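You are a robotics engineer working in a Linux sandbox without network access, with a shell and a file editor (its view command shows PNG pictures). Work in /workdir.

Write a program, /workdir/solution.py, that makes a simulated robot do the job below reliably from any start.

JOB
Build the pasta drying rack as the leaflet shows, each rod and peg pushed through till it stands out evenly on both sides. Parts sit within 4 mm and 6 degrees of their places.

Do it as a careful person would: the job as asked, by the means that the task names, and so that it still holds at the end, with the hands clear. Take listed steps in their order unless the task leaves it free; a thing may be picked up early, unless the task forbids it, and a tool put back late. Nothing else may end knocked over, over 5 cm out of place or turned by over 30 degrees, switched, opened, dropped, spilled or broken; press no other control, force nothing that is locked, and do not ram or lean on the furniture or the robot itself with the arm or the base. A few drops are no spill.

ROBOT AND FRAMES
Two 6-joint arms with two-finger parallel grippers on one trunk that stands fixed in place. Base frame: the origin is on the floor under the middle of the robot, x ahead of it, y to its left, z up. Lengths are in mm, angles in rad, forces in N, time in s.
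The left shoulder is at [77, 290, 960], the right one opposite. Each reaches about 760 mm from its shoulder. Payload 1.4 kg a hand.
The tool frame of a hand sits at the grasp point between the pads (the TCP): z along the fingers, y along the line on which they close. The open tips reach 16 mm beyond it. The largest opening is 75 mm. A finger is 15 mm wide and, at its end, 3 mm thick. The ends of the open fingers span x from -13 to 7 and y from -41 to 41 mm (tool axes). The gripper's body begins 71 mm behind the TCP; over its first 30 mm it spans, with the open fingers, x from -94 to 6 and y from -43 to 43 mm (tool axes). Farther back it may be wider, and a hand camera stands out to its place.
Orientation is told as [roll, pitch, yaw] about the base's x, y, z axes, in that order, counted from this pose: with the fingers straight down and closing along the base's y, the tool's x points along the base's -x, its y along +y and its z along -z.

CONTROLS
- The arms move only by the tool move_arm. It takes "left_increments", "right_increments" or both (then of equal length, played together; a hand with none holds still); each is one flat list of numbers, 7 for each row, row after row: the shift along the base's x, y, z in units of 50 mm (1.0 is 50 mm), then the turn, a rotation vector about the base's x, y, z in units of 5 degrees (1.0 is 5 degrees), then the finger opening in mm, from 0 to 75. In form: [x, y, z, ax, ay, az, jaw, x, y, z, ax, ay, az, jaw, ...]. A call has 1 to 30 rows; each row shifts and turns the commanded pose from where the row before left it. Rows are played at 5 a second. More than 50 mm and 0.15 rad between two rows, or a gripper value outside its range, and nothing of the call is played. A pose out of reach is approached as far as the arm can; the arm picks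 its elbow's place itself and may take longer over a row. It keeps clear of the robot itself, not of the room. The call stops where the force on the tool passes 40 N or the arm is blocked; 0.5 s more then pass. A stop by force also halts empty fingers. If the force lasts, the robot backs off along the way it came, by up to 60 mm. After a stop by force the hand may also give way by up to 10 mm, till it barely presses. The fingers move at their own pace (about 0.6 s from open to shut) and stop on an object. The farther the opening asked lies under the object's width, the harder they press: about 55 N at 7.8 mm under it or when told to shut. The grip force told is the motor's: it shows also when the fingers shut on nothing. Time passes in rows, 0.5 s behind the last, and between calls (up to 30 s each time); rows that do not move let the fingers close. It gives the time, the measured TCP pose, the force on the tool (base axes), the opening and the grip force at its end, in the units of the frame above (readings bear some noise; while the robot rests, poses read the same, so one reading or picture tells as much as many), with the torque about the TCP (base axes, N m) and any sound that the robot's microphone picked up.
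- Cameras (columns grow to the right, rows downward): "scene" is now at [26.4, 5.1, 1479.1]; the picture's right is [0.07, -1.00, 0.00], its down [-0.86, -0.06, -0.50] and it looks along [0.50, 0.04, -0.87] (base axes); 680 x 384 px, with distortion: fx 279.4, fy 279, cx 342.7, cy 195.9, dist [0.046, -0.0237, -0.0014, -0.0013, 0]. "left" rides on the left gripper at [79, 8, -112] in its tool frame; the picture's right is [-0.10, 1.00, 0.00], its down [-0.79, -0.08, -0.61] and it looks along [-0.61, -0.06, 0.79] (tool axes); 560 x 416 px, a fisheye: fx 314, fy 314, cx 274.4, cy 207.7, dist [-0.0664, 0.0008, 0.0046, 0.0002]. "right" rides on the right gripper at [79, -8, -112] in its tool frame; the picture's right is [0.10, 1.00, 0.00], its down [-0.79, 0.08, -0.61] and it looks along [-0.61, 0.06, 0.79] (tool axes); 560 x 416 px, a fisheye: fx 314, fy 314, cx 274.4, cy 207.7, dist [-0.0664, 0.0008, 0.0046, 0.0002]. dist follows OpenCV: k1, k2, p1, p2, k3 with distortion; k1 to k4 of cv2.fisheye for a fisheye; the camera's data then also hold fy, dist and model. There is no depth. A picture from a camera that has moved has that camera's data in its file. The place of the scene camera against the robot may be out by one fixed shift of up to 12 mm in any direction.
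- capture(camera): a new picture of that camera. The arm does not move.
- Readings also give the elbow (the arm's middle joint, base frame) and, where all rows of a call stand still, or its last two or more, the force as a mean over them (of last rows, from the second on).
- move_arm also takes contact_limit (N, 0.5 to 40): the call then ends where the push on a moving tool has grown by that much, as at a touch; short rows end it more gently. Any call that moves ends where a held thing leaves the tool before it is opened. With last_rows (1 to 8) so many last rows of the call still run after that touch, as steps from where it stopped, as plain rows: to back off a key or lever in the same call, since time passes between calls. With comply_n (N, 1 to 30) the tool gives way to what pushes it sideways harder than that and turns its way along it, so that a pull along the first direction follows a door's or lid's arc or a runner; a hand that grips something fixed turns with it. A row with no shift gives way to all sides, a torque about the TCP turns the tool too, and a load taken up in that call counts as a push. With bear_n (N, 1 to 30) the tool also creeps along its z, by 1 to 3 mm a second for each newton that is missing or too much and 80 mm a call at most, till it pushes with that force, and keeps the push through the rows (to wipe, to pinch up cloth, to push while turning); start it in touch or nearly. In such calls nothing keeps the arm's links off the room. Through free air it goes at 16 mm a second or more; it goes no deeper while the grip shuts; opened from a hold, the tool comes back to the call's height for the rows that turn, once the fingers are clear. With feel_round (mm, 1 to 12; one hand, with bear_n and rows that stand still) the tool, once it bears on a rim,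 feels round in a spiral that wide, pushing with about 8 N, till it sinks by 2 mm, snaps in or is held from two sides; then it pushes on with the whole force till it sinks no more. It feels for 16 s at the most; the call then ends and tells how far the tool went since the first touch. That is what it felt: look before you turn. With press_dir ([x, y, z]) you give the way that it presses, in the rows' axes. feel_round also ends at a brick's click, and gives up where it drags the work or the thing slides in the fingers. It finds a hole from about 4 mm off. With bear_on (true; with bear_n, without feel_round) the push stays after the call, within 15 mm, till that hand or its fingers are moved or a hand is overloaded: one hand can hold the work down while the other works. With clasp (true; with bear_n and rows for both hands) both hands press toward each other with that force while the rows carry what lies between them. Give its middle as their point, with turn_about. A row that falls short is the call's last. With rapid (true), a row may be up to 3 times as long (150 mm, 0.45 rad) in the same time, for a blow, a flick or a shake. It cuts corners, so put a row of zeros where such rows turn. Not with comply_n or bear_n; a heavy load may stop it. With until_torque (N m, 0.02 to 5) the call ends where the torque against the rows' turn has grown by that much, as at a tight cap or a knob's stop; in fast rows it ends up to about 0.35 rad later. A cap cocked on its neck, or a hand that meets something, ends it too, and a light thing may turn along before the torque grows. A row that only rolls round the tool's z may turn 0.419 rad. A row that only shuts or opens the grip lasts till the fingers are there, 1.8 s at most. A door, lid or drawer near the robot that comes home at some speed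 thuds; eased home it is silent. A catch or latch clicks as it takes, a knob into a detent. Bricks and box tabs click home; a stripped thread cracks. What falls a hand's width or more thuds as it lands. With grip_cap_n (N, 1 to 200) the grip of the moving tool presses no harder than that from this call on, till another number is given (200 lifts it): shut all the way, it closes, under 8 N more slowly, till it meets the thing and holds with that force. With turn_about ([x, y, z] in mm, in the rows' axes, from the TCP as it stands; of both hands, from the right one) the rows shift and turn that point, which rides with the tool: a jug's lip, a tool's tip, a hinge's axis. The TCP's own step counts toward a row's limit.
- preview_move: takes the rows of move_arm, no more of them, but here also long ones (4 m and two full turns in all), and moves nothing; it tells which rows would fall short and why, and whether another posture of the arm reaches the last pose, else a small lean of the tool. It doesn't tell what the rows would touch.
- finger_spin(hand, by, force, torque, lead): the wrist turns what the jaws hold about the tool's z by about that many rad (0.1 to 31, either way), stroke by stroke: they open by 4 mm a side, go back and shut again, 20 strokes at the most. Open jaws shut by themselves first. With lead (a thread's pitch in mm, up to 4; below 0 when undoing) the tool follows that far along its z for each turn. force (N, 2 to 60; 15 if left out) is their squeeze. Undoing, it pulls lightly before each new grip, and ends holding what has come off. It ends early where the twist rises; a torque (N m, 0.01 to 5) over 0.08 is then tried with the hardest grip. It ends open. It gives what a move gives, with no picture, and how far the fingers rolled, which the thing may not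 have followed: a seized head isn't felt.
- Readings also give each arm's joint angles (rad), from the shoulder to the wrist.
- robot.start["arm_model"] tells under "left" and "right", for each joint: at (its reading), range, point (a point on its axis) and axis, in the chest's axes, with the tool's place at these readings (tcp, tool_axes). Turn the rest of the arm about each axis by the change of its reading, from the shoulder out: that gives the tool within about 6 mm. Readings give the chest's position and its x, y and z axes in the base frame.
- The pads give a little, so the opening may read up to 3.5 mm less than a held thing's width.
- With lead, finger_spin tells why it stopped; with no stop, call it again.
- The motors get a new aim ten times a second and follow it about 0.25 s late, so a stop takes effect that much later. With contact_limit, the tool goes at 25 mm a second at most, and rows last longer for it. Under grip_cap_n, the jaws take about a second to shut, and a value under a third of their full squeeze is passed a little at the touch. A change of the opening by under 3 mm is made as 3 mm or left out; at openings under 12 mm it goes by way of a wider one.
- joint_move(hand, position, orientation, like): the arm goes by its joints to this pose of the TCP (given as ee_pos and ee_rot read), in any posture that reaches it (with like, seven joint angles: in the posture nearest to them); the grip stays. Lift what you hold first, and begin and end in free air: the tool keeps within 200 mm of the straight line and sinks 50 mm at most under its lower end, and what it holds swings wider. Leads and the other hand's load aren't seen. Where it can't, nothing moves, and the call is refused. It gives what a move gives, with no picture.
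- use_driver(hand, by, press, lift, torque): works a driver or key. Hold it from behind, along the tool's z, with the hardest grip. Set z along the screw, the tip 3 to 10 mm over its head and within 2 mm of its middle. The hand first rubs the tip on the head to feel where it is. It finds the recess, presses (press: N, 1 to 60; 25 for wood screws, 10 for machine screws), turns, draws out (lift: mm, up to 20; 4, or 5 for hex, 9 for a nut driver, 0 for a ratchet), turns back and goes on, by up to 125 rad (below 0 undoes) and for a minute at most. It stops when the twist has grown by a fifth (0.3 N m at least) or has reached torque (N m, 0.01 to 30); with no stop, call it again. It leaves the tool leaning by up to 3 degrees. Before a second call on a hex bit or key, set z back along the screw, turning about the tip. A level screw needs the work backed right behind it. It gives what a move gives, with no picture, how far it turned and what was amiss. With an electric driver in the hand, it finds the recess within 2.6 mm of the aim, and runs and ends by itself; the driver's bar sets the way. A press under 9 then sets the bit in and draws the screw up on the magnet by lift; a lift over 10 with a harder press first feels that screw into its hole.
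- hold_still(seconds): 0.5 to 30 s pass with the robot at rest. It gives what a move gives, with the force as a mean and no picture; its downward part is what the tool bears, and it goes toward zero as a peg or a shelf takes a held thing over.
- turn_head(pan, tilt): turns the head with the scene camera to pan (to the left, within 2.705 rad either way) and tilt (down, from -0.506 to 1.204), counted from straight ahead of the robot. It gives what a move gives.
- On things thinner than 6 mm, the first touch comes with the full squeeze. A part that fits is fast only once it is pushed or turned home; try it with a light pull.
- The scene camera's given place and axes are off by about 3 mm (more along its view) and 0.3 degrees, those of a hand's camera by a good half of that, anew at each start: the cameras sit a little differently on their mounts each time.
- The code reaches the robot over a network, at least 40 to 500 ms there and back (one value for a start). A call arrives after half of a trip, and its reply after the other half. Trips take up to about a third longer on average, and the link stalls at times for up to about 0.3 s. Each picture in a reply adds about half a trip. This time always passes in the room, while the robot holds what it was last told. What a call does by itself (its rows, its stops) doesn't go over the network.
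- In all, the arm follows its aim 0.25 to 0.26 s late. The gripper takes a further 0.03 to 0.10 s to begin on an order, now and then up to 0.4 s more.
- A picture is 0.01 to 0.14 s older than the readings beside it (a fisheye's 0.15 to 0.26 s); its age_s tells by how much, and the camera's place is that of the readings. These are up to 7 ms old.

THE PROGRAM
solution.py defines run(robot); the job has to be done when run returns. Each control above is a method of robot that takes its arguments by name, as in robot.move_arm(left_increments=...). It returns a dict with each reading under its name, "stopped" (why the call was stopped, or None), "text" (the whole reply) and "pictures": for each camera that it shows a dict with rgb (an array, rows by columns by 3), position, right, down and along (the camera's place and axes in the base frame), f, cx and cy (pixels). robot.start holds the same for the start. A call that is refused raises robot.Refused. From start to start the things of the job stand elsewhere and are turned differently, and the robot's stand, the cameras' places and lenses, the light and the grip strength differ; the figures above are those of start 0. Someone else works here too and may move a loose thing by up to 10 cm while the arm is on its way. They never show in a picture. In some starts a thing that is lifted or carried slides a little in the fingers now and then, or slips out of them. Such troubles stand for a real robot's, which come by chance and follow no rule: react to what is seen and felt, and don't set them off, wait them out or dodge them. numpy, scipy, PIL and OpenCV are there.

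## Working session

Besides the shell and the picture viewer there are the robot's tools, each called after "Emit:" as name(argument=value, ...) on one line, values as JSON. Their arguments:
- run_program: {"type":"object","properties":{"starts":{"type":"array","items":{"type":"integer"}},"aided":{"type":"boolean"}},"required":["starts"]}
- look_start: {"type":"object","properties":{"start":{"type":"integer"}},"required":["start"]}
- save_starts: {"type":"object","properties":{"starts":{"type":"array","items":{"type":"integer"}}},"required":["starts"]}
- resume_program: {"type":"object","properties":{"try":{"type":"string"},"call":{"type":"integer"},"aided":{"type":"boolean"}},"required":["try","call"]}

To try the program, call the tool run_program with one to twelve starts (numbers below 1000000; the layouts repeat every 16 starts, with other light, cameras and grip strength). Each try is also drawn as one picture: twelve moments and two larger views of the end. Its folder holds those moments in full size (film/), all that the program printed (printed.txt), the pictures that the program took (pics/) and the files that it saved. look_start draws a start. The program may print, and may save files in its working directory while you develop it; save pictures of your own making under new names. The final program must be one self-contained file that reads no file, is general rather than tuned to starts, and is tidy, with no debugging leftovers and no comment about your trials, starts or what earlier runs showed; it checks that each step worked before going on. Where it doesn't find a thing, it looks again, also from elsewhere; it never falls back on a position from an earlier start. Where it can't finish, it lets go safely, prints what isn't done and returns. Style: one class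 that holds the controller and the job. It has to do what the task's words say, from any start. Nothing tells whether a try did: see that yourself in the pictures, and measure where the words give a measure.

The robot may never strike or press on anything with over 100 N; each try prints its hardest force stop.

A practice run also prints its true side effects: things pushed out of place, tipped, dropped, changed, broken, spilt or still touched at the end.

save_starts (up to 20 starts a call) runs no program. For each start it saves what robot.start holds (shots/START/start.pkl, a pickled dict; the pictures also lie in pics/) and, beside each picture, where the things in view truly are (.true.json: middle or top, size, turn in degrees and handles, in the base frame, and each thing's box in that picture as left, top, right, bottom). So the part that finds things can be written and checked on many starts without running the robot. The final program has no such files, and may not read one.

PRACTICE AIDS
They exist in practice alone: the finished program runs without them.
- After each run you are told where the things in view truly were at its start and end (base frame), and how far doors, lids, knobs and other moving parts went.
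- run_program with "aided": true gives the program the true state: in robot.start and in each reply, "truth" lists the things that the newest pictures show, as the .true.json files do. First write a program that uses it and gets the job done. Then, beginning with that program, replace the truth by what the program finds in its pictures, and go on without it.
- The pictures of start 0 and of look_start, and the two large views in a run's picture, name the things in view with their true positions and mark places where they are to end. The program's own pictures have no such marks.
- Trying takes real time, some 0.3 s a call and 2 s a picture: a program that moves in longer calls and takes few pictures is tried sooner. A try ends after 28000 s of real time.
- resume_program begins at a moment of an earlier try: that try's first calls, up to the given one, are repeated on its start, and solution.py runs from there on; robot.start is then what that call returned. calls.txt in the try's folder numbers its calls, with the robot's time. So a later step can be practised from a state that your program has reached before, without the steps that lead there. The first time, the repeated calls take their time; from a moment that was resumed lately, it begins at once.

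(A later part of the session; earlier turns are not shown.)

```bash
cd /workdir; grep -n -v "spots\|hints" runs/054_start225/log.txt | head -150 | cut -c1-220; ls runs/054_start225 runs/054_start225/film
```

```text
7:[21] see right bae:1.00/554 pe0:0.62/191
8:[21] tip upright 1 [ 302.18 -204.31  -10.89] [ 78.28 -52.83 -52.84] [0.26 0.33 0.38]
9:[28] grasp upright 1 25 [ 1.44 -1.59 -0.3 ]
10:[29] grasp upright 1 0 [ 1.35 -1.77 -0.47]
11:[30] closed upright 1 35.3
12:TEST belief upright 1 31 -13
13:[37] grasp upright 1 25 [ 3.84 -2.07  2.24]
14:[38] grasp upright 1 0 [-1.66  1.07 -0.89]
15:[39] closed upright 1 21.6
16:[49] sight ['upright 1', 'base'] [] [0.5  1.5  0.59]
17:[51] sight ['upright 1', 'base'] [] [0.33 1.17 0.45]
18:[53] sight ['upright 1', 'base'] [] [0.3  1.04 0.4 ]
19:[56] tip upright 1 [3.76 4.96 0.96] [ 0.9  -0.72  0.11] [0.33 1.02 0.43]
20:[59] tip upright 1 [-0.39  0.28 -2.4 ] [-0.    0.03  0.21] [0.34 0.95 0.39]
21:[62] tip upright 1 [ -0.31   0.56 -13.6 ] [ 0.03 -0.04  0.06] [0.42 1.02 0.44]
22:[65] tip upright 1 [ -0.25   0.06 -19.96] [-0.13 -0.08 -0.05] [0.25 0.36 0.38]
23:[65] drive -4.0 0.0 0.0415375668506357 [0. 0. 0.]
24:[65] tip upright 1 [ -0.25   0.06 -19.96] [-0.13 -0.08 -0.05] [0.25 0.36 0.38]
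25:[68] tip upright 1 [ -0.25   0.06 -19.96] [-0.13 -0.08 -0.05] [0.25 0.36 0.38]
26:[69] inspect upright 1 [] [  0.84 588.29   0.  ]
27:[70] inspect upright 1 [] [  0.94 529.95   0.  ]
28:[70] tip upright 1 [ -0.17  -0.01 -19.81] [-0.2   0.02  0.45] [0.24 0.35 0.43]
29:[70] DONE upright 1 t=174 real=150
30:[70] tip upright 0 [ 113.46 -387.46  -11.5 ] [ 67.29 -72.17 -72.15] [0.75 0.77 1.  ]
31:[77] grasp upright 0 25 [ 1.49  3.07 -1.82]
32:[78] grasp upright 0 0 [-0.61 -2.   -0.51]
33:[79] grasp upright 0 0 [-0.47  1.49  0.14]
34:[80] closed upright 0 35.3
35:[88] see right bem:0.97/480 up0:0.92/581 up1:0.53/242
36:[88] grasp upright 0 25 [ 2.59  0.13 -0.47]
37:[89] grasp upright 0 0 [ 0.67 -1.27  0.15]
38:[90] closed upright 0 21.6
39:[100] sight ['upright 0', 'base'] [] [0.42 0.51 0.39]
40:[103] sight ['upright 0', 'base'] [] [0.26 0.55 0.42]
41:[105] sight ['upright 0', 'base'] [] [0.23 0.6  0.36]
42:[108] tip upright 0 [0.87 2.49 3.8 ] [ 0.26 -0.34  0.22] [0.18 0.4  0.31]
43:[111] tip upright 0 [ 0.9  -2.66 -0.  ] [-0.27  0.31 -0.19] [0.18 0.38 0.3 ]
44:[114] tip upright 0 [-0.85  1.58 -2.21] [ 0.38 -0.01  0.03] [0.2  0.35 0.29]
45:[117] tip upright 0 [-0.54  0.81 -2.49] [ 0.17 -0.11 -0.02] [0.19 0.33 0.27]
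46:[120] tip upright 0 [ -0.16   0.98 -12.61] [ 0.08 -0.09 -0.17] [0.24 0.39 0.41]
47:[123] tip upright 0 [ -0.49   0.22 -19.85] [ 0.06 -0.12  0.15] [0.21 0.28 0.38]
48:[123] drive -4.0 0.0 0.15374720903542993 [0. 0. 0.]
49:[123] tip upright 0 [ -0.49   0.22 -19.85] [ 0.06 -0.12  0.15] [0.21 0.28 0.38]
50:[126] tip upright 0 [ -0.49   0.22 -19.85] [ 0.06 -0.12  0.15] [0.21 0.28 0.38]
51:[127] inspect upright 0 [] [  0.85 926.93   0.  ]
52:[128] inspect upright 0 [] [  0.94 566.18   0.  ]
53:[128] tip upright 0 [ -0.48   0.01 -19.35] [-0.22 -0.02  0.57] [0.21 0.32 0.39]
54:[128] DONE upright 0 t=304 real=245
55:[128] tip beam [-107.74  172.01 -245.65] [ -99.78  112.83 -245.79] [ 0.05 -0.03 15.32] [3.14 1.08 3.56] [0.89 0.48 0.34]
56:[135] grasp beam 25 [-0.03 -0.75  0.36]
57:[136] grasp beam 0 [ 2.52 -2.26 -0.93]
58:[137] grasp beam 0 [-0.   -0.63 -0.1 ]
59:[138] closed beam 39.8
60:[140] TEXT heard: thud, thud / stopped in row 17 (right hand): the held thing left the tool; the commanded pose is now the measured one
61:[140] STOPPED move_arm stopped in row 17 (right hand): the held thing left the tool; the commanded pose is now the measured one
62:Trouble: the right arm was stopped on its way.
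63:[140] tip beam [-59.14 142.2   28.42] [-53.34  95.31  47.54] [19.53  6.96 11.14] [4.38 2.32 5.81] [2.79 1.65 3.9 ]
65:[146] see left bae:0.89/726 bem:0.40/1230 up0:0.92/894
67:[148] see left bae:0.68/962 up0:0.86/948
74:[159] see left bae:0.68/568 up0:0.95/498
76:[161] see left bae:0.90/705 bem:0.41/1276 up0:0.87/916
77:[163] see left bae:0.58/379 up0:0.92/503
93:[183] see left bae:0.89/723 bem:0.39/1207 up0:0.88/910
101:[195] see left bae:0.68/563 up0:0.97/486
103:[197] see left bae:0.92/703 bem:0.48/1252 up0:0.85/895
104:[199] see left bae:0.58/381 up0:0.92/507
119:Trouble: cannot find: beam.
121:[219] see left bae:0.89/721 bem:0.41/1243 up0:0.87/906
123:[221] see left bae:0.70/959 up0:0.88/971
130:[231] see left bae:0.68/573 up0:0.90/501
132:[233] see left bae:0.91/702 bem:0.42/1251 up0:0.87/898
133:[235] see left bae:0.57/380 up0:0.92/505
149:[255] see left bae:0.89/722 bem:0.43/1239 up0:0.87/905
151:[257] see left bae:0.69/956 up0:0.91/965
158:[267] see left bae:0.68/570 up0:0.94/497
160:[269] see left bae:0.91/703 bem:0.43/1259 up0:0.88/904
161:[271] see left bae:0.58/380 up0:0.94/507
176:Trouble: cannot find: beam.
178:[291] see left bae:0.90/726 bem:0.42/1210 up0:0.87/911
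180:[293] see left bae:0.70/958 up0:0.88/965
187:[303] see left bae:0.69/566 up0:0.92/498
189:[305] see left bae:0.91/701 bem:0.42/1242 up0:0.91/903
190:[307] see left bae:0.56/380 up0:0.93/506
206:[327] see left bae:0.90/721 bem:0.42/1241 up0:0.86/911
214:[339] see left bae:0.68/573 up0:0.93/506
216:[341] see left bae:0.90/699 bem:0.44/1252 up0:0.89/900
217:[343] see left bae:0.56/386 up0:0.90/498
232:Trouble: cannot find: beam.
234:[363] see left bae:0.89/717 bem:0.39/1230 up0:0.90/897
236:[365] see left bae:0.70/959 up0:0.87/956
243:[375] see left bae:0.69/574 up0:0.91/505
245:[377] see left bae:0.90/708 bem:0.40/1269 up0:0.86/917
246:[379] see left bae:0.57/389 up0:0.95/499 up1:0.77/122
262:[399] see left bae:0.89/725 bem:0.38/1211 up0:0.89/912
271:[413] see left bae:0.91/704 bem:0.42/1250 up0:0.88/900
272:[415] see left bae:0.56/385 up0:0.89/501
287:Trouble: cannot find: beam.
289:[435] see left bae:0.90/733 bem:0.44/1217 up0:0.86/927
297:[447] see left bae:0.67/571 up0:0.94/505
299:[449] see left bae:0.90/700 bem:0.43/1262 up0:0.88/905
300:[451] see left bae:0.59/391 up0:0.92/502
316:[471] see left bae:0.90/722 bem:0.46/1221 up0:0.87/908
324:[483] see left bae:0.68/564 up0:0.92/487
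326:[485] see left bae:0.91/710 bem:0.41/1249 up0:0.88/913
327:[487] see left bae:0.58/386 up0:0.93/505
342:Trouble: cannot find: beam.
344:[507] see left bae:0.89/719 bem:0.45/1244 up0:0.91/904
352:[519] see left bae:0.66/568 up0:0.92/498
354:[521] see left bae:0.91/704 bem:0.41/1224 up0:0.88/908
355:[523] see left bae:0.56/389 up0:0.91/503
371:[543] see left bae:0.89/724 bem:0.45/1209 up0:0.87/908
379:[555] see left bae:0.68/566 up0:0.90/499
381:[557] see left bae:0.90/702 bem:0.43/1227 up0:0.87/907
382:[559] see left bae:0.58/386 up0:0.92/509
397:Trouble: cannot find: beam.
399:[579] see left bae:0.90/727 bem:0.42/1234 up0:0.89/919
407:[591] see left bae:0.66/572 up0:0.91/502
409:[593] see left bae:0.90/701 bem:0.47/1243 up0:0.90/897
410:[595] see left bae:0.57/391 up0:0.95/495 up1:0.77/130
426:[615] see left bae:0.89/727 bem:0.45/1216 up0:0.86/909
428:[617] see left bae:0.69/955 up0:0.86/966
435:[627] see left bae:0.66/564 up0:0.94/498
437:[629] see left bae:0.90/701 bem:0.42/1258 up0:0.87/903
438:[631] see left bae:0.58/391 up0:0.95/505
453:Trouble: cannot find: beam.
455:[651] see left bae:0.88/713 bem:0.40/1212 up0:0.88/901
463:[663] see left bae:0.70/572 up0:0.89/504
465:[665] see left bae:0.92/706 bem:0.46/1247 up0:0.89/904
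466:[667] see left bae:0.57/384 up0:0.93/502
482:[687] see left bae:0.90/715 bem:0.46/1224 up0:0.88/905
484:[689] see left bae:0.69/962 up0:0.88/966
491:[699] see left bae:0.69/567 up0:0.91/497
493:[701] see left bae:0.91/700 bem:0.48/1253 up0:0.89/896
494:[703] see left bae:0.58/387 up0:0.91/503
509:Trouble: cannot find: beam.
510:Giving up.
511:Not done, or not confirmed: the beam at 0 mm along the base, the peg at 112 mm along the base, the peg at -112 mm along the base, the rod at 76 mm along the base, the rod at 38 mm along the base, the rod at 0 mm alon
512:real 1535 s
runs/054_start225:
calls.txt
ck
film
film.png
log.txt
ov
pics
printed.txt
solution.py

runs/054_start225/film:
00_0s.png
01_78s.png
02_144s.png
03_289s.png
04_552s.png
05_731s.png
06_967s.png
07_1148s.png
08_1493s.png
09_1808s.png
10_1916s.png
11_2127s.png
```

```bash
cd /workdir; ls runs/054_start225/pics | head -100 | tr '\n' ' '; sed -n 136,150p runs/054_start225/calls.txt | cut -c1-200
```

```text
000_left.json 000_left.png 000_right.json 000_right.png 000_scene.json 000_scene.png 002_scene.json 002_scene.png 006_scene.json 006_scene.png 009_right.json 009_right.png 014_left.json 014_left.png 017_left.json 017_left.png 022_right.json 022_right.png 025_right.json 025_right.png 028_right.json 028_right.png 030_right.json 030_right.png 036_left.json 036_left.png 040_left.json 040_left.png 049_right.json 049_right.png 052_right.json 052_right.png 062_right.json 062_right.png 067_left.json 067_left.png 070_left.json 070_left.png 072_left.json 072_left.png 074_left.json 074_left.png 075_right.json 075_right.png 078_left.json 078_left.png 079_right.json 079_right.png 081_left.json 081_left.png 082_right.json 082_right.png 084_left.json 084_left.png 085_right.json 085_right.png 090_left.json 090_left.png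 091_right.json 091_right.png 096_left.json 096_left.png 100_left.json 100_left.png 110_right.json 110_right.png 113_right.json 113_right.png 123_right.json 123_right.png 128_left.json 128_left.png 132_left.json 132_left.png 134_left.json 134_left.png 136_left.json 136_left.png 137_right.json 137_right.png 139_left.json 139_left.png 140_right.json 140_right.png 143_left.json 143_left.png 144_right.json 144_right.png 146_left.json 146_left.png 147_right.json 147_right.png 149_left.json 149_left.png 150_right.json 150_right.png 152_left.json 152_left.png 153_right.json 153_right.png 136 330.9 s move_arm
137 333.4 s move_arm
138 335.1 s move_arm
139 337.3 s move_arm
140 342.1 s move_arm
141 348.8 s move_arm
142 349.9 s move_arm
143 350.1 s capture
144 358.2 s move_arm
145 359.3 s move_arm
146 359.4 s capture
147 366.7 s move_arm
148 366.9 s capture
149 375.1 s move_arm
150 376.3 s move_arm
```

View /workdir/runs/054_start225/film.png

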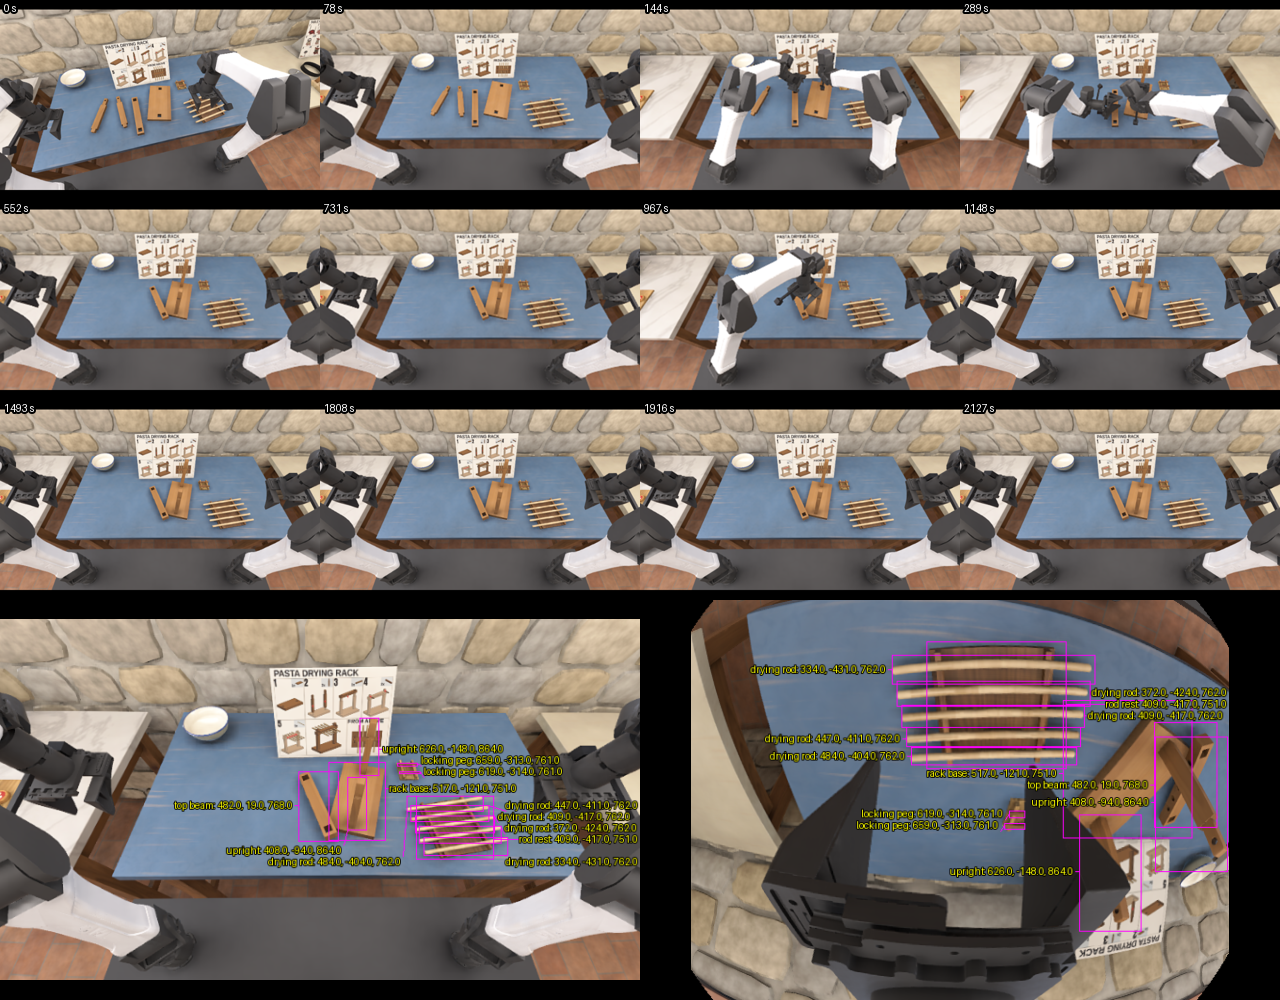

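```bash
cd /workdir; cat dev/t51.py; python -c "
import cv2
a=cv2.imread('runs/054_start225/pics/146_left.png'); print(None if a is None else a.shape)
"; ls runs/054_start225/ov | wc -l; ls runs/054_start225/ov | tail -5; cat src/a_geometry.py | sed -n 1,260p
```

```text
"""mosaic of overlays of several runs: t51.py RUN:n ..."""
import sys,glob,cv2,os
from util import mosaic
ims=[]
for a in sys.argv[1:]:
    d,n=a.split(':'); f=sorted(glob.glob(f'/workdir/runs/{d}*/ov/{int(n):03d}_*')); ims.append(cv2.imread(f[0])[:,:,::-1])
mosaic(ims,3 if len(ims)>4 else 2)
(416, 560, 3)
257
708_right.jpg
710_right.jpg
714_left.jpg
716_left.jpg
718_left.jpg
"""Builds the pasta drying rack: two uprights, the top beam, two locking pegs, five rods.

The arms' own readings are far coarser than the fits, so one Kalman filter holds the poses of
all parts and the errors of arms and cameras. It is fed with the parts' edges in the pictures
of all three cameras, and every fit is aimed, made and checked through it.
Lengths are in mm, angles in rad unless a name or a comment says degrees.
"""
from collections import namedtuple
from itertools import product
from types import SimpleNamespace

import cv2
import numpy as np
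from scipy.ndimage import binary_dilation, binary_erosion, binary_opening, gaussian_filter1d
from scipy.sparse.csgraph import dijkstra
from scipy.spatial import ConvexHull
from scipy.spatial.distance import cdist
from scipy.spatial.transform import Rotation

HANDS = ("left", "right")
OTHER = {"left": "right", "right": "left"}
EX, EY, EZ = np.eye(3)
DEG = np.pi / 180
Match = namedtuple("Match", "share length ends")
Hold = namedtuple("Hold", "rating hand grip twin")

# The kit. All parts have the axes of the finished rack: x along the beam, y along the rods, z up.
TABLE_Z = 740.0  # first guess, refined by the filter
WORK_AREA = ((130.0, -720.0), (900.0, 720.0))
KIT = {"base": 1, "beam": 1, "upright": 2, "rod": 5, "peg": 2}
NAMES = [kind if count == 1 else f"{kind} {k}" for kind, count in KIT.items() for k in range(count)]
MORTISE_X = 112.0
ROD_PITCH = 38.0
FOOT_Z, SHOULDER_Z, PEG_HOLE_Z, TOP_Z = -102.0, 68.0, 102.6, 122.0  # on an upright
UPRIGHT_Z, BEAM_Z = 113.0, 195.0  # their middles over the base's middle
ROUND = {"rod": (6.0, 130.0), "peg": (5.0, 35.0)}  # radius, half length
# How each part goes in, in its own axes: the way, how far from the rim to home, the longest push, its leading tips.
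SEATS = {
    "upright": SimpleNamespace(way=-EZ, deep=20.0, step=20.0, tips=np.array([-TOP_Z * EZ])),
    "beam": SimpleNamespace(way=-EZ, deep=54.0, step=20.0, tips=np.array([(MORTISE_X, 0, -14), (-MORTISE_X, 0, -14)])),
    "peg": SimpleNamespace(way=EY, deep=46.0, step=18.0, tips=np.array([35 * EY])),
    "rod": SimpleNamespace(way=EY, deep=150.0, step=36.0, tips=np.array([130 * EY])),
}
# The leaflet's steps: each part and its place along the base, the far ones first.
STEPS = [("upright", MORTISE_X), ("upright", -MORTISE_X), ("beam", 0), ("peg", MORTISE_X), ("peg", -MORTISE_X)]
STEPS += [("rod", ROD_PITCH * hole) for hole in (2, 1, 0, -1, -2)]

# The arm. Joints: heading, shoulder, elbow, wrist pitch, wrist side, roll.
JOINT_LOW = np.array([-2.5, -1.536, 0.035, -1.536, -1.536, -2.059])
JOINT_HIGH = np.array([2.5, 2.059, 3.054, 1.536, 1.536, 2.059])
JOINT_LEVER = np.array([550.0, 550, 450, 280, 220, 160])  # about how far the hand goes for each rad
UPPER_ARM, FOREARM, WRIST = 264.0, np.array([245.0, 0, 60]), 74.0
WRIST_TO_TCP = np.array([166.3, 0, -44.0])
TOOL_ON_WRIST = np.array([[0, 0, 1.0], [0, 1, 0], [-1, 0, 0]])
FINGERS_DOWN = np.diag([-1.0, 1, -1])
PINCH = 8 * EZ  # where the pads bear on a part, in the tool's axes


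def unit(v):
    v = np.asarray(v, float)
    return v / np.maximum(np.linalg.norm(v, axis=-1, keepdims=True), 1e-12)


def turn(vector):
    """The rotation matrix of a rotation vector."""
    return cv2.Rodrigues(np.asarray(vector, float))[0]


def turn_of(matrix):
    """The rotation vector of a rotation matrix or a pose."""
    return Rotation.from_matrix(matrix[:3, :3]).as_rotvec()


def frame(at=(0, 0, 0), axes=None):
    pose = np.eye(4)
    pose[:3, 3] = at
    if axes is not None:
        pose[:3, :3] = axes
    return pose


def inverse(pose):
    return frame(-pose[:3, :3].T @ pose[:3, 3], pose[:3, :3].T)


def carry(pose, points):
    return np.asarray(points, float) @ pose[:3, :3].T + pose[:3, 3]


def shifted(pose, by):
    return frame(by) @ pose


def nudge(step):
    """The pose of a small shift and turn, given as six numbers."""
    return frame(step[:3], turn(step[3:]))


def offset(pose):
    return np.r_[pose[:3, 3], turn_of(pose)]


def blend(start, end, share):
    """The pose at a share of the straight way between two poses."""
    rotation = turn(share * turn_of(end[:3, :3] @ start[:3, :3].T)) @ start[:3, :3]
    return frame(start[:3, 3] + share * (end[:3, 3] - start[:3, 3]), rotation)


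def adjoint(pose):
    """Maps a small motion in a pose's own axes to the same motion in its parent's."""
    matrix = np.zeros((6, 6))
    matrix[:3, :3] = matrix[3:, 3:] = pose[:3, :3]
    matrix[:3, 3:] = np.cross(pose[:3, 3], pose[:3, :3].T).T
    return matrix


def tool_axes(heading, lean, roll=0.0):
    """Fingers down, leaned toward a heading, and rolled about themselves."""
    return turn(EZ * heading) @ turn(-EY * lean) @ turn(EZ * roll) @ FINGERS_DOWN


def arm_root(hand):
    return np.array([60.0, 300.0 if hand == "left" else -300.0, 960.0])


def arm_chain(hand, joints):
    """The tool's pose, and a point and the axis of each joint."""
    axes = (EZ, EY, EY, EY, EZ, EX)
    links = (20 * EX, UPPER_ARM * EZ, FOREARM, WRIST * EX, 0 * EX, WRIST_TO_TCP)
    angles = joints - np.array([0, 0, np.pi / 2, 0, 0, 0])
    rotation, point, points, directions = np.eye(3), arm_root(hand), [], []
    for axis, link, angle in zip(axes, links, angles):
        points.append(point)
        directions.append(rotation @ axis)
        rotation = rotation @ turn(axis * angle)
        point = point + rotation @ link
    return frame(point, rotation @ TOOL_ON_WRIST), np.array(points), np.array(directions)


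def arm_pose(hand, joints):
    return arm_chain(hand, joints)[0]


def link_centres(hand, joints):
    """Centres of balls that fill the upper arm (six), the forearm, the wrist and the motor on top of it."""
    (_, shoulder, elbow, bend, wrist, _), axes = arm_chain(hand, joints)[1:]
    bulge, shares = elbow + 40 * turn(-np.pi / 2 * axes[2]) @ unit(bend - elbow), np.arange(7.0)[:, None]
    return np.vstack([shoulder + shares[:6] / 5 * (elbow - shoulder), bulge + shares / 6 * (bend - bulge),
                      (bend + wrist) / 2, wrist, wrist + 62 * axes[4]])


def arm_joints(hand, pose):
    """Joint angles for a pose or a stack of poses, and by how much the arm could reach farther."""
    rotation = pose[..., :3, :3] @ TOOL_ON_WRIST.T
    x, y, z = np.moveaxis(pose[..., :3, 3] - rotation @ WRIST_TO_TCP - arm_root(hand), -1, 0)
    heading = np.arctan2(y, x)
    cos, sin = np.cos(heading)[..., None], np.sin(heading)[..., None]
    ahead, aside = cos * rotation[..., 0, :] + sin * rotation[..., 1, :], cos * rotation[..., 1, :] - sin * rotation[..., 0, :]
    pitch = np.arctan2(-rotation[..., 2, 0], ahead[..., 0])
    out, up = np.hypot(x, y) - 20 - WRIST * np.cos(pitch), z + WRIST * np.sin(pitch)
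    a, b, span = UPPER_ARM, np.linalg.norm(FOREARM), np.hypot(out, up)
    shoulder = np.arctan2(out, up) - np.arccos(np.clip((a * a + span * span - b * b) / (2 * a * span), -1, 1))
    elbow = np.arccos(np.clip((span * span - a * a - b * b) / (2 * a * b), -1, 1)) + np.arctan2(FOREARM[2], FOREARM[0])
    bend = (pitch - shoulder - elbow + 1.5 * np.pi) % (2 * np.pi) - np.pi
    side, roll = np.arcsin(np.clip(aside[..., 0], -1, 1)), np.arctan2(-aside[..., 2], aside[..., 1])
    return np.stack([heading, shoulder, elbow, bend, side, roll], -1), a + b - span


def camera_pose(picture):
    u, _, v = np.linalg.svd(np.array([picture["right"], picture["down"], picture["along"]], float).T)
    return frame(picture["position"], u @ v)


def project(picture, points):
    """Pixels of points given in the camera's axes."""
    x, y, z = np.moveaxis(points, -1, 0)
    k = picture["dist"]
    if picture["model"] == "fisheye":
        radius = np.maximum(np.hypot(x, y), 1e-9)
        angle = np.arctan2(radius, z)
        s = np.minimum(angle * angle, 1.5)
        scale = angle * (1 + s * (k[0] + s * (k[1] + s * (k[2] + s * k[3])))) / radius
        u, v = x * scale, y * scale
    else:
        a, b = x / np.maximum(z, 1), y / np.maximum(z, 1)
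        s = np.minimum(a * a + b * b, 2.5)
        scale = 1 + s * (k[0] + s * (k[1] + s * k[4]))
        u = a * scale + 2 * k[2] * a * b + k[3] * (s + 2 * a * a)
        v = b * scale + k[2] * (s + 2 * b * b) + 2 * k[3] * a * b
    return np.stack([picture["f"] * u + picture["cx"], picture["fy"] * v + picture["cy"]], -1)


def in_view(picture, pixels, border=6):
    height, width = picture["rgb"].shape[:2]
    u, v = pixels[..., 0], pixels[..., 1]
    inside = (u > border) & (v > border) & (u < width - 1 - border) & (v < height - 1 - border)
    if picture["model"] == "fisheye":
        inside &= np.hypot(u - picture["cx"], v - picture["cy"]) < 305 - border
    return inside


def colours_at(image, pixels):
    pixels = pixels.astype(np.float32)
    return cv2.remap(image, pixels[..., 0], pixels[..., 1], cv2.INTER_LINEAR, borderMode=cv2.BORDER_REPLICATE)


def warmth(colours):
    """Above 0.1 on wood, about 0 on the robot, below 0 on the table."""
    return (colours[..., 0] - colours[..., 2]) / (colours[..., 0] + colours[..., 2] + 20)


def wood_in(image):
    """From 0 to 1, where a picture shows wood, with the glints that border on bright wood."""
    wood, pale, white = warmth(image) > 0.065, image.min(-1) > 190, image.min(-1) > 232
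    glints = binary_dilation(wood & (image[..., 0] > 225), iterations=3, mask=pale)
    glints = binary_dilation(glints, iterations=60, mask=white & ~binary_opening(white, iterations=8))
    return (wood | binary_dilation(glints, mask=pale)).astype(np.float32)


def solid(points):
    """The planes of the convex hull of points; inside, all give values below 0."""
    return np.unique(ConvexHull(np.array(points, float)).equations.round(6), axis=0)


def corners(low, high):
    return np.array(list(product(*zip(low, high))), float)


def moved_solid(pose, planes):
    normals = planes[:, :3] @ pose[:3, :3].T
    return np.c_[normals, planes[:, 3] - normals @ pose[:3, 3]]


def hides(planes, eye, points, margin):
    """Whether a solid, grown by a margin, lies between the eye and each point."""
    start = planes[:, :3] @ eye + planes[:, 3] - margin
    rate = (points - eye) @ planes[:, :3].T
    rate[np.abs(rate) < 1e-9] = 1e-9
    share = -start / rate
    enter, leave = np.where(rate < 0, share, 0).max(1), np.where(rate > 0, share, 1).min(1)
    return enter < np.minimum(leave, 1)


def straight_edge(start, end, face, other, kind="box", step=4.0):
    """Samples of an edge, a row each: point, direction, both faces' normals, length, kind."""
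    start, end = np.array(start, float), np.array(end, float)
    length = np.linalg.norm(end - start)
    count = max(2, int(round((length - 2) / step)))
    shares = (1 + (np.arange(count) + 0.5) * (length - 2) / count) / length
    code = ("box", "rim", "outline").index(kind)
    return [np.r_[start + s * (end - start), unit(end - start), face, other, length / count, code] for s in shares]


def box_edges(low, high, keep=lambda point: True):
    rows, bounds = [], np.array([low, high], float)
    for axis, i, j in product(range(3), (0, 1), (0, 1)):
        u, v = (axis + 1) % 3, (axis + 2) % 3
        ends = bounds.copy()
        ends[:, u], ends[:, v] = bounds[i, u], bounds[j, v]
        rows += straight_edge(*ends, np.eye(3)[u] * (2 * i - 1), np.eye(3)[v] * (2 * j - 1))
```

```bash
cd /workdir/dev; export OMP_NUM_THREADS=1 OPENBLAS_NUM_THREADS=1; python t51.py 054_start225:146 054_start225:148 054_start225:161 054_start225:163; sed -n 260,490p ../src/a_geometry.py
```

```text
        rows += straight_edge(*ends, np.eye(3)[u] * (2 * i - 1), np.eye(3)[v] * (2 * j - 1))
    return [row for row in rows if keep(row[:3])]


def mortise_edges(half_height):
    rows = []
    for x, side, wall in product((-MORTISE_X, MORTISE_X), (-1, 1), (EX, EY, -EX, -EY)):
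        middle, along = np.array([x, 0, side * half_height]) + 11.3 * wall, 11.3 * np.cross(EZ, wall)
        rows += straight_edge(middle - along, middle + along, side * EZ, -wall, "rim", 2.5)
    return rows


def ring_edges(middle, radius, face, other, code):
    """Samples of a circle about y; face and other give the normals as (radial, axial)."""
    rows = []
    for angle in np.arange(16) * np.pi / 8:
        out = np.array([np.cos(angle), 0, np.sin(angle)])
        normals = [unit(n[0] * out + n[1] * EY) for n in (face, other)]
        rows.append(np.r_[middle + radius * out, np.cross(EY, out), *normals, radius * np.pi / 8, code])
    return rows


def make_shape(boxes, edges=(), solids=None):
    """A shape: its edges, its convex solids, and points all over its surface with their normals."""
    skin = []
    for (low, high), axis, side in product(boxes, range(3), (0, 1)):
        ticks = [np.linspace(a, b, int((b - a) // 9) + 2) for a, b in zip(low, high)]
        ticks[axis] = [(low, high)[side][axis]]
        skin += [np.r_[point, np.eye(3)[axis] * (2 * side - 1)] for point in product(*ticks)]
    skin = np.array(skin)
    return SimpleNamespace(edges=np.array(edges).reshape(-1, 14), skin=skin[:, :3], normals=skin[:, 3:],
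                           solids=solids or [solid(corners(*box)) for box in boxes],
                           radius=np.linalg.norm(skin[:, :3], axis=1).max())


def round_shape(radius, half):
    edges = []
    for side in (-1, 1):
        edges += ring_edges(EY * side * (half - 1.5), radius, (1, 0), (1, side), 2)
        edges += ring_edges(EY * side * half, radius - 1.5, (0, side), (1, side), 2)
    prism = [(radius * np.cos(a), y, radius * np.sin(a)) for a in np.arange(12) * np.pi / 6 for y in (-half, half)]
    inner = radius * 0.75
    return make_shape([((-inner, -half, -inner), (inner, half, inner))], edges, [solid(prism)])


def rest_shape(half_x, half_y, rail_y, height):
    """A plate with two rails."""
    rails = [((-half_x, y - 4, -3), (half_x, y + 4, height - 3)) for y in (-rail_y, rail_y)]
    return make_shape([((-half_x, -half_y, -3), (half_x, half_y, 3))] + rails)


def kit_shapes():
    base, beam = ((-140, -75, -11), (140, 75, 11)), ((-135, -20, -14), (135, 20, 14))
    body, tenons = ((-18, -11, FOOT_Z), (18, 11, SHOULDER_Z)), ((-11, -11, -TOP_Z), (11, 11, TOP_Z))
    beam_edges = box_edges(*beam) + mortise_edges(14)
    upright_edges = box_edges(*body, keep=lambda p: abs(p[0]) > 11.5)
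    upright_edges += box_edges(*tenons, keep=lambda p: abs(p[2]) < TOP_Z - 3 and not FOOT_Z - 1 < p[2] < SHOULDER_Z + 1)
    for out, end in product((EX, EY, -EX, -EY), (EZ, -EZ)):
        along, chamfer = np.cross(EZ, out), unit(out + end)
        for reach, z, face in ((9, TOP_Z, end), (11, TOP_Z - 2, out)):
            middle = reach * out + z * end
            upright_edges += straight_edge(middle - reach * along, middle + reach * along, face, chamfer, "outline", 3)
    for side in (-1, 1):
        upright_edges += ring_edges(np.array([0, 11 * side, PEG_HOLE_Z]), 5.3, (0, side), (-1, 0), 1)
        for hole in range(-2, 3):
            beam_edges += ring_edges(np.array([hole * ROD_PITCH, 20 * side, 0]), 6.3, (0, side), (-1, 0), 1)
    return {
        "base": make_shape([base], box_edges(*base) + mortise_edges(11)),
        "beam": make_shape([beam], beam_edges),
        "upright": make_shape([body, tenons], upright_edges),
        "rod": round_shape(*ROUND["rod"]),
        "peg": round_shape(*ROUND["peg"]),
        "rod rest": rest_shape(95, 82, 78, 22),
        "peg rest": rest_shape(40, 34, 22, 21),
    }


def finger_corners(side):
    outline = [(7, 0, 16), (7, 3, 16), (-8, 0, 16), (-8, 3, 16), (7, 0, -71), (7, 24, -71), (7, 24, -52),
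               (-72, 0, -71), (-72, 22, -71)]
    return np.array(outline, float) * (1, side, 1)


def finger_skin(side):
    ends = finger_corners(side)
    return np.vstack([np.linspace(ends[a], ends[b], 10) for a, b in ((0, 4), (1, 6), (2, 7), (3, 8))])


def depth_in(kind, points):
    """How far points lie outside a shape (below 0: inside)."""
    return np.min([(points @ planes[:, :3].T + planes[:, 3]).max(-1) for planes in SHAPES[kind].solids], 0)


def top_view(picture, view, height, cell, low, high):
    """A picture laid out on a level plane: the cells' places, and their colours (0 where it shows nothing)."""
    x, y = np.meshgrid(np.arange(low[0], high[0], cell), np.arange(low[1], high[1], cell), indexing="ij")
    places = np.stack([x, y, np.full_like(x, height)], -1)
    local = carry(inverse(view), places)
    pixels = project(picture, local)
    shown = in_view(picture, pixels, 1) & (local[..., 2] > 0)
    return places, colours_at(picture["rgb"].astype(np.float32), pixels) * shown[..., None]


def largest_patch(mask):
    count, labels, stats, _ = cv2.connectedComponentsWithStats(mask.astype(np.uint8))
    return labels == 1 + stats[1:, cv2.CC_STAT_AREA].argmax() if count > 1 else mask


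def outline_filled(mask):
    filled = np.zeros(mask.shape, np.uint8)
    if mask.any():
        cv2.fillConvexPoly(filled, cv2.convexHull(cv2.findNonZero(mask.astype(np.uint8))), 1)
    return filled > 0


def table_and_leaflet(colours):
    """Which cells of a top view show the table with what lies on it, and which the leaflet."""
    blue = (warmth(colours) < -0.05) & (colours[..., 2] > 55)
    table = outline_filled(binary_opening(blue, iterations=5))
    level = np.median(colours[blue & table, 2]) if table.any() else 255
    leaflet = outline_filled(largest_patch(binary_opening(table & (colours.min(-1) > 1.05 * level), iterations=2)))
    return table & ~leaflet, leaflet


def likeness(kind, lie, colours, table):
    """From 0 to 1, how much each colour of a top view is like that of a part's lit top."""
    red, green, blue = np.moveaxis(colours, -1, 0)
    wooden = np.clip(warmth(colours) * 8, 0, 1) * table
    if kind == "rod":
        return wooden * np.clip(2 * (green / np.median(green[table]) - 1), 0, 1)
    if kind == "peg" and lie == 0:
        hue = (green - blue) / np.maximum(red - blue, 10)
        return wooden * np.clip(5 * (np.percentile(hue[wooden >= wooden.max()], 70) - hue), 0, 1)
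    if kind.startswith("peg"):
        return wooden
    return wooden * np.clip(3.3 * (red / np.percentile(red[wooden >= wooden.max()], 60) - 0.6), 0, 1)


def stencil(kind, axes, cell):
    """Weights that give 1 on the top view of a part and 0 on anything even."""
    ticks = np.arange(-int(SHAPES[kind].radius / cell) - 6, int(SHAPES[kind].radius / cell) + 7) * cell
    points = np.stack(np.meshgrid(ticks, ticks, [0.0], indexing="ij"), -1)[:, :, 0] @ axes
    depth = depth_in(kind, points)
    from_hole = np.min([np.abs(points - middle).max(-1) - radius for middle, axis, radius in HOLES.get(kind, ())
                        if abs(axes[2] @ axis) > 0.5] + [np.full(depth.shape, 99)], 0)
    inside, around = (depth < -0.7) & (from_hole > 1), (depth > 1) & (depth < 9)
    weights = inside / inside.sum() - around / around.sum()
    if (from_hole < 0).any():
        hole, rim = from_hole < 0, inside & (from_hole < 10)
        weights = 0.75 * weights + 0.25 * (rim / rim.sum() - hole / hole.sum())
    return weights.astype(np.float32)


def grips(kind, by_end=False):
    """Ways to hold a part, but for its symmetries: the tool's pose in its axes, the width gripped, a rating.
    The pads cross the part's long axis at a place, lean along it, and reach past it by a depth."""
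    if kind == "upright":
        sides = [(EX, -EY, EZ, 36, (7, 16)), (EY, -EX, EZ, 22, (14, 22))]
        angles, places = range(-60, 61, 15), (-65, -35, -5, 25, 50)
    elif kind == "beam":
        sides = [(EY, -EZ, EX, 40, (9,)), (EZ, EY, EX, 28, (16,))]
        angles, places = range(-60, 61, 10), range(-75, 76, 25)
    elif kind == "rod":
        sides, angles, places = [(EX, -EZ, EY, 12, (9, 5))], range(-45, 46, 15), (-50, -105)
    else:
        sides = [(EX, -EZ, EY, 10, (8, 5))]
        angles, places = (range(-40, 41, 10), (-29, -32)) if by_end else (range(-50, 51, 10), (-3, 1))
    found = []
    for (close, into, along, width, depths), angle, place, flip in product(sides, angles, places, (1, -1)):
        cos, sin = np.cos(angle * DEG), np.sin(angle * DEG)
        toward = cos * into + sin * along
        for depth in depths:
            uncovered = max(15 - depth / max(abs(sin), 0.01), 0) / cos
            at = (place + np.sign(sin) * uncovered / 2) * along + ((depth - 7.5 * abs(sin)) / cos - 16) * toward
            axes = np.c_[np.cross(flip * close, toward), flip * close, toward]
            rating = depth / (1.5 if kind in ROUND else 4) - abs(place) / (10 if kind == "beam" else 25) - (angle / 30) ** 2
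            sees_tip = kind == "rod" and axes[1, 0] < 0  # with the hand's own camera
            found.append(SimpleNamespace(pose=frame(at, axes), width=width, rating=rating + 2 * sees_tip))
    return found


def swivelled(load, axes):
    """The pose in the tool's axes of a held part, turned between the pads to other axes."""
    return frame(PINCH - axes @ carry(inverse(load), PINCH), axes)


def symmetries(kind):
    rolls = np.arange(0, 360, 10) * DEG if kind in ROUND else [0]
    return np.array([frame(axes=turn(EZ * half) @ turn(EY * roll)) for half in (0, np.pi) for roll in rolls])


def nearest_twin(kind, pose):
    """The symmetry of a part that is nearest to a pose."""
    twin = frame(axes=turn(EZ * (np.pi if pose[1, 1] < 0 else 0)))
    rest = inverse(twin) @ pose
    return twin @ frame(axes=turn(EY * np.arctan2(rest[0, 2], rest[0, 0]) * (kind in ROUND)))


def parking_pose(hand):
    """Out of the way and out of the head camera's view of the kit."""
    return frame((300, 480 if hand == "left" else -480, 1020), tool_axes(0, 10 * DEG))


SHAPES = kit_shapes()
MORTISES = [(EX * x, EZ, 10) for x in (-MORTISE_X, MORTISE_X)]
HOLES = {"base": MORTISES, "upright": [(EZ * PEG_HOLE_Z, EY, 4.5)],
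         "beam": MORTISES + [(EX * ROD_PITCH * k, EY, 5) for k in range(-2, 3)]}
# How each part can lie, the usual way first: its axes, and the heights of its middle and its top over the table.
LIES = {
    "base": [(np.eye(3), 11, 22)],
    "beam": [(np.eye(3), 14, 28), (turn(EX * np.pi / 2), 20, 40)],
    "upright": [(np.c_[EY, EZ, EX], 11, 22), (np.c_[EZ, -EY, EX], 18, 36)],
    "rod": [(np.eye(3), 22, 22), (np.eye(3), 6, 6)],
    "peg": [(np.eye(3), 21, 21), (np.eye(3), 5, 5)],
    "peg rest": [(np.eye(3), 3, 10)],
}
FINGERS = {side: solid(finger_corners(side)) for side in (-1, 1)}
PALM = make_shape((
    ((-94, -44, -92), (7, 44, -63)),  # the plate that the fingers run on
    ((-76, -32, -200), (-12, 32, -92)),  # the motors
    ((-12, -14, -130), (70, 14, -108)),  # the camera's stalk
))
CAMERA_BOX = make_shape([((-16, -16, -28), (16, 16, 2))])  # in the camera's axes
LINK_RADIUS = 45.0
SHOULDER_ROOM = 105.0  # what an upper arm needs round its root to turn
PLATFORM = make_shape([((150, -420, 860), (190, 420, 900))]).skin[::5]  # the front edge of the robot's stand
```

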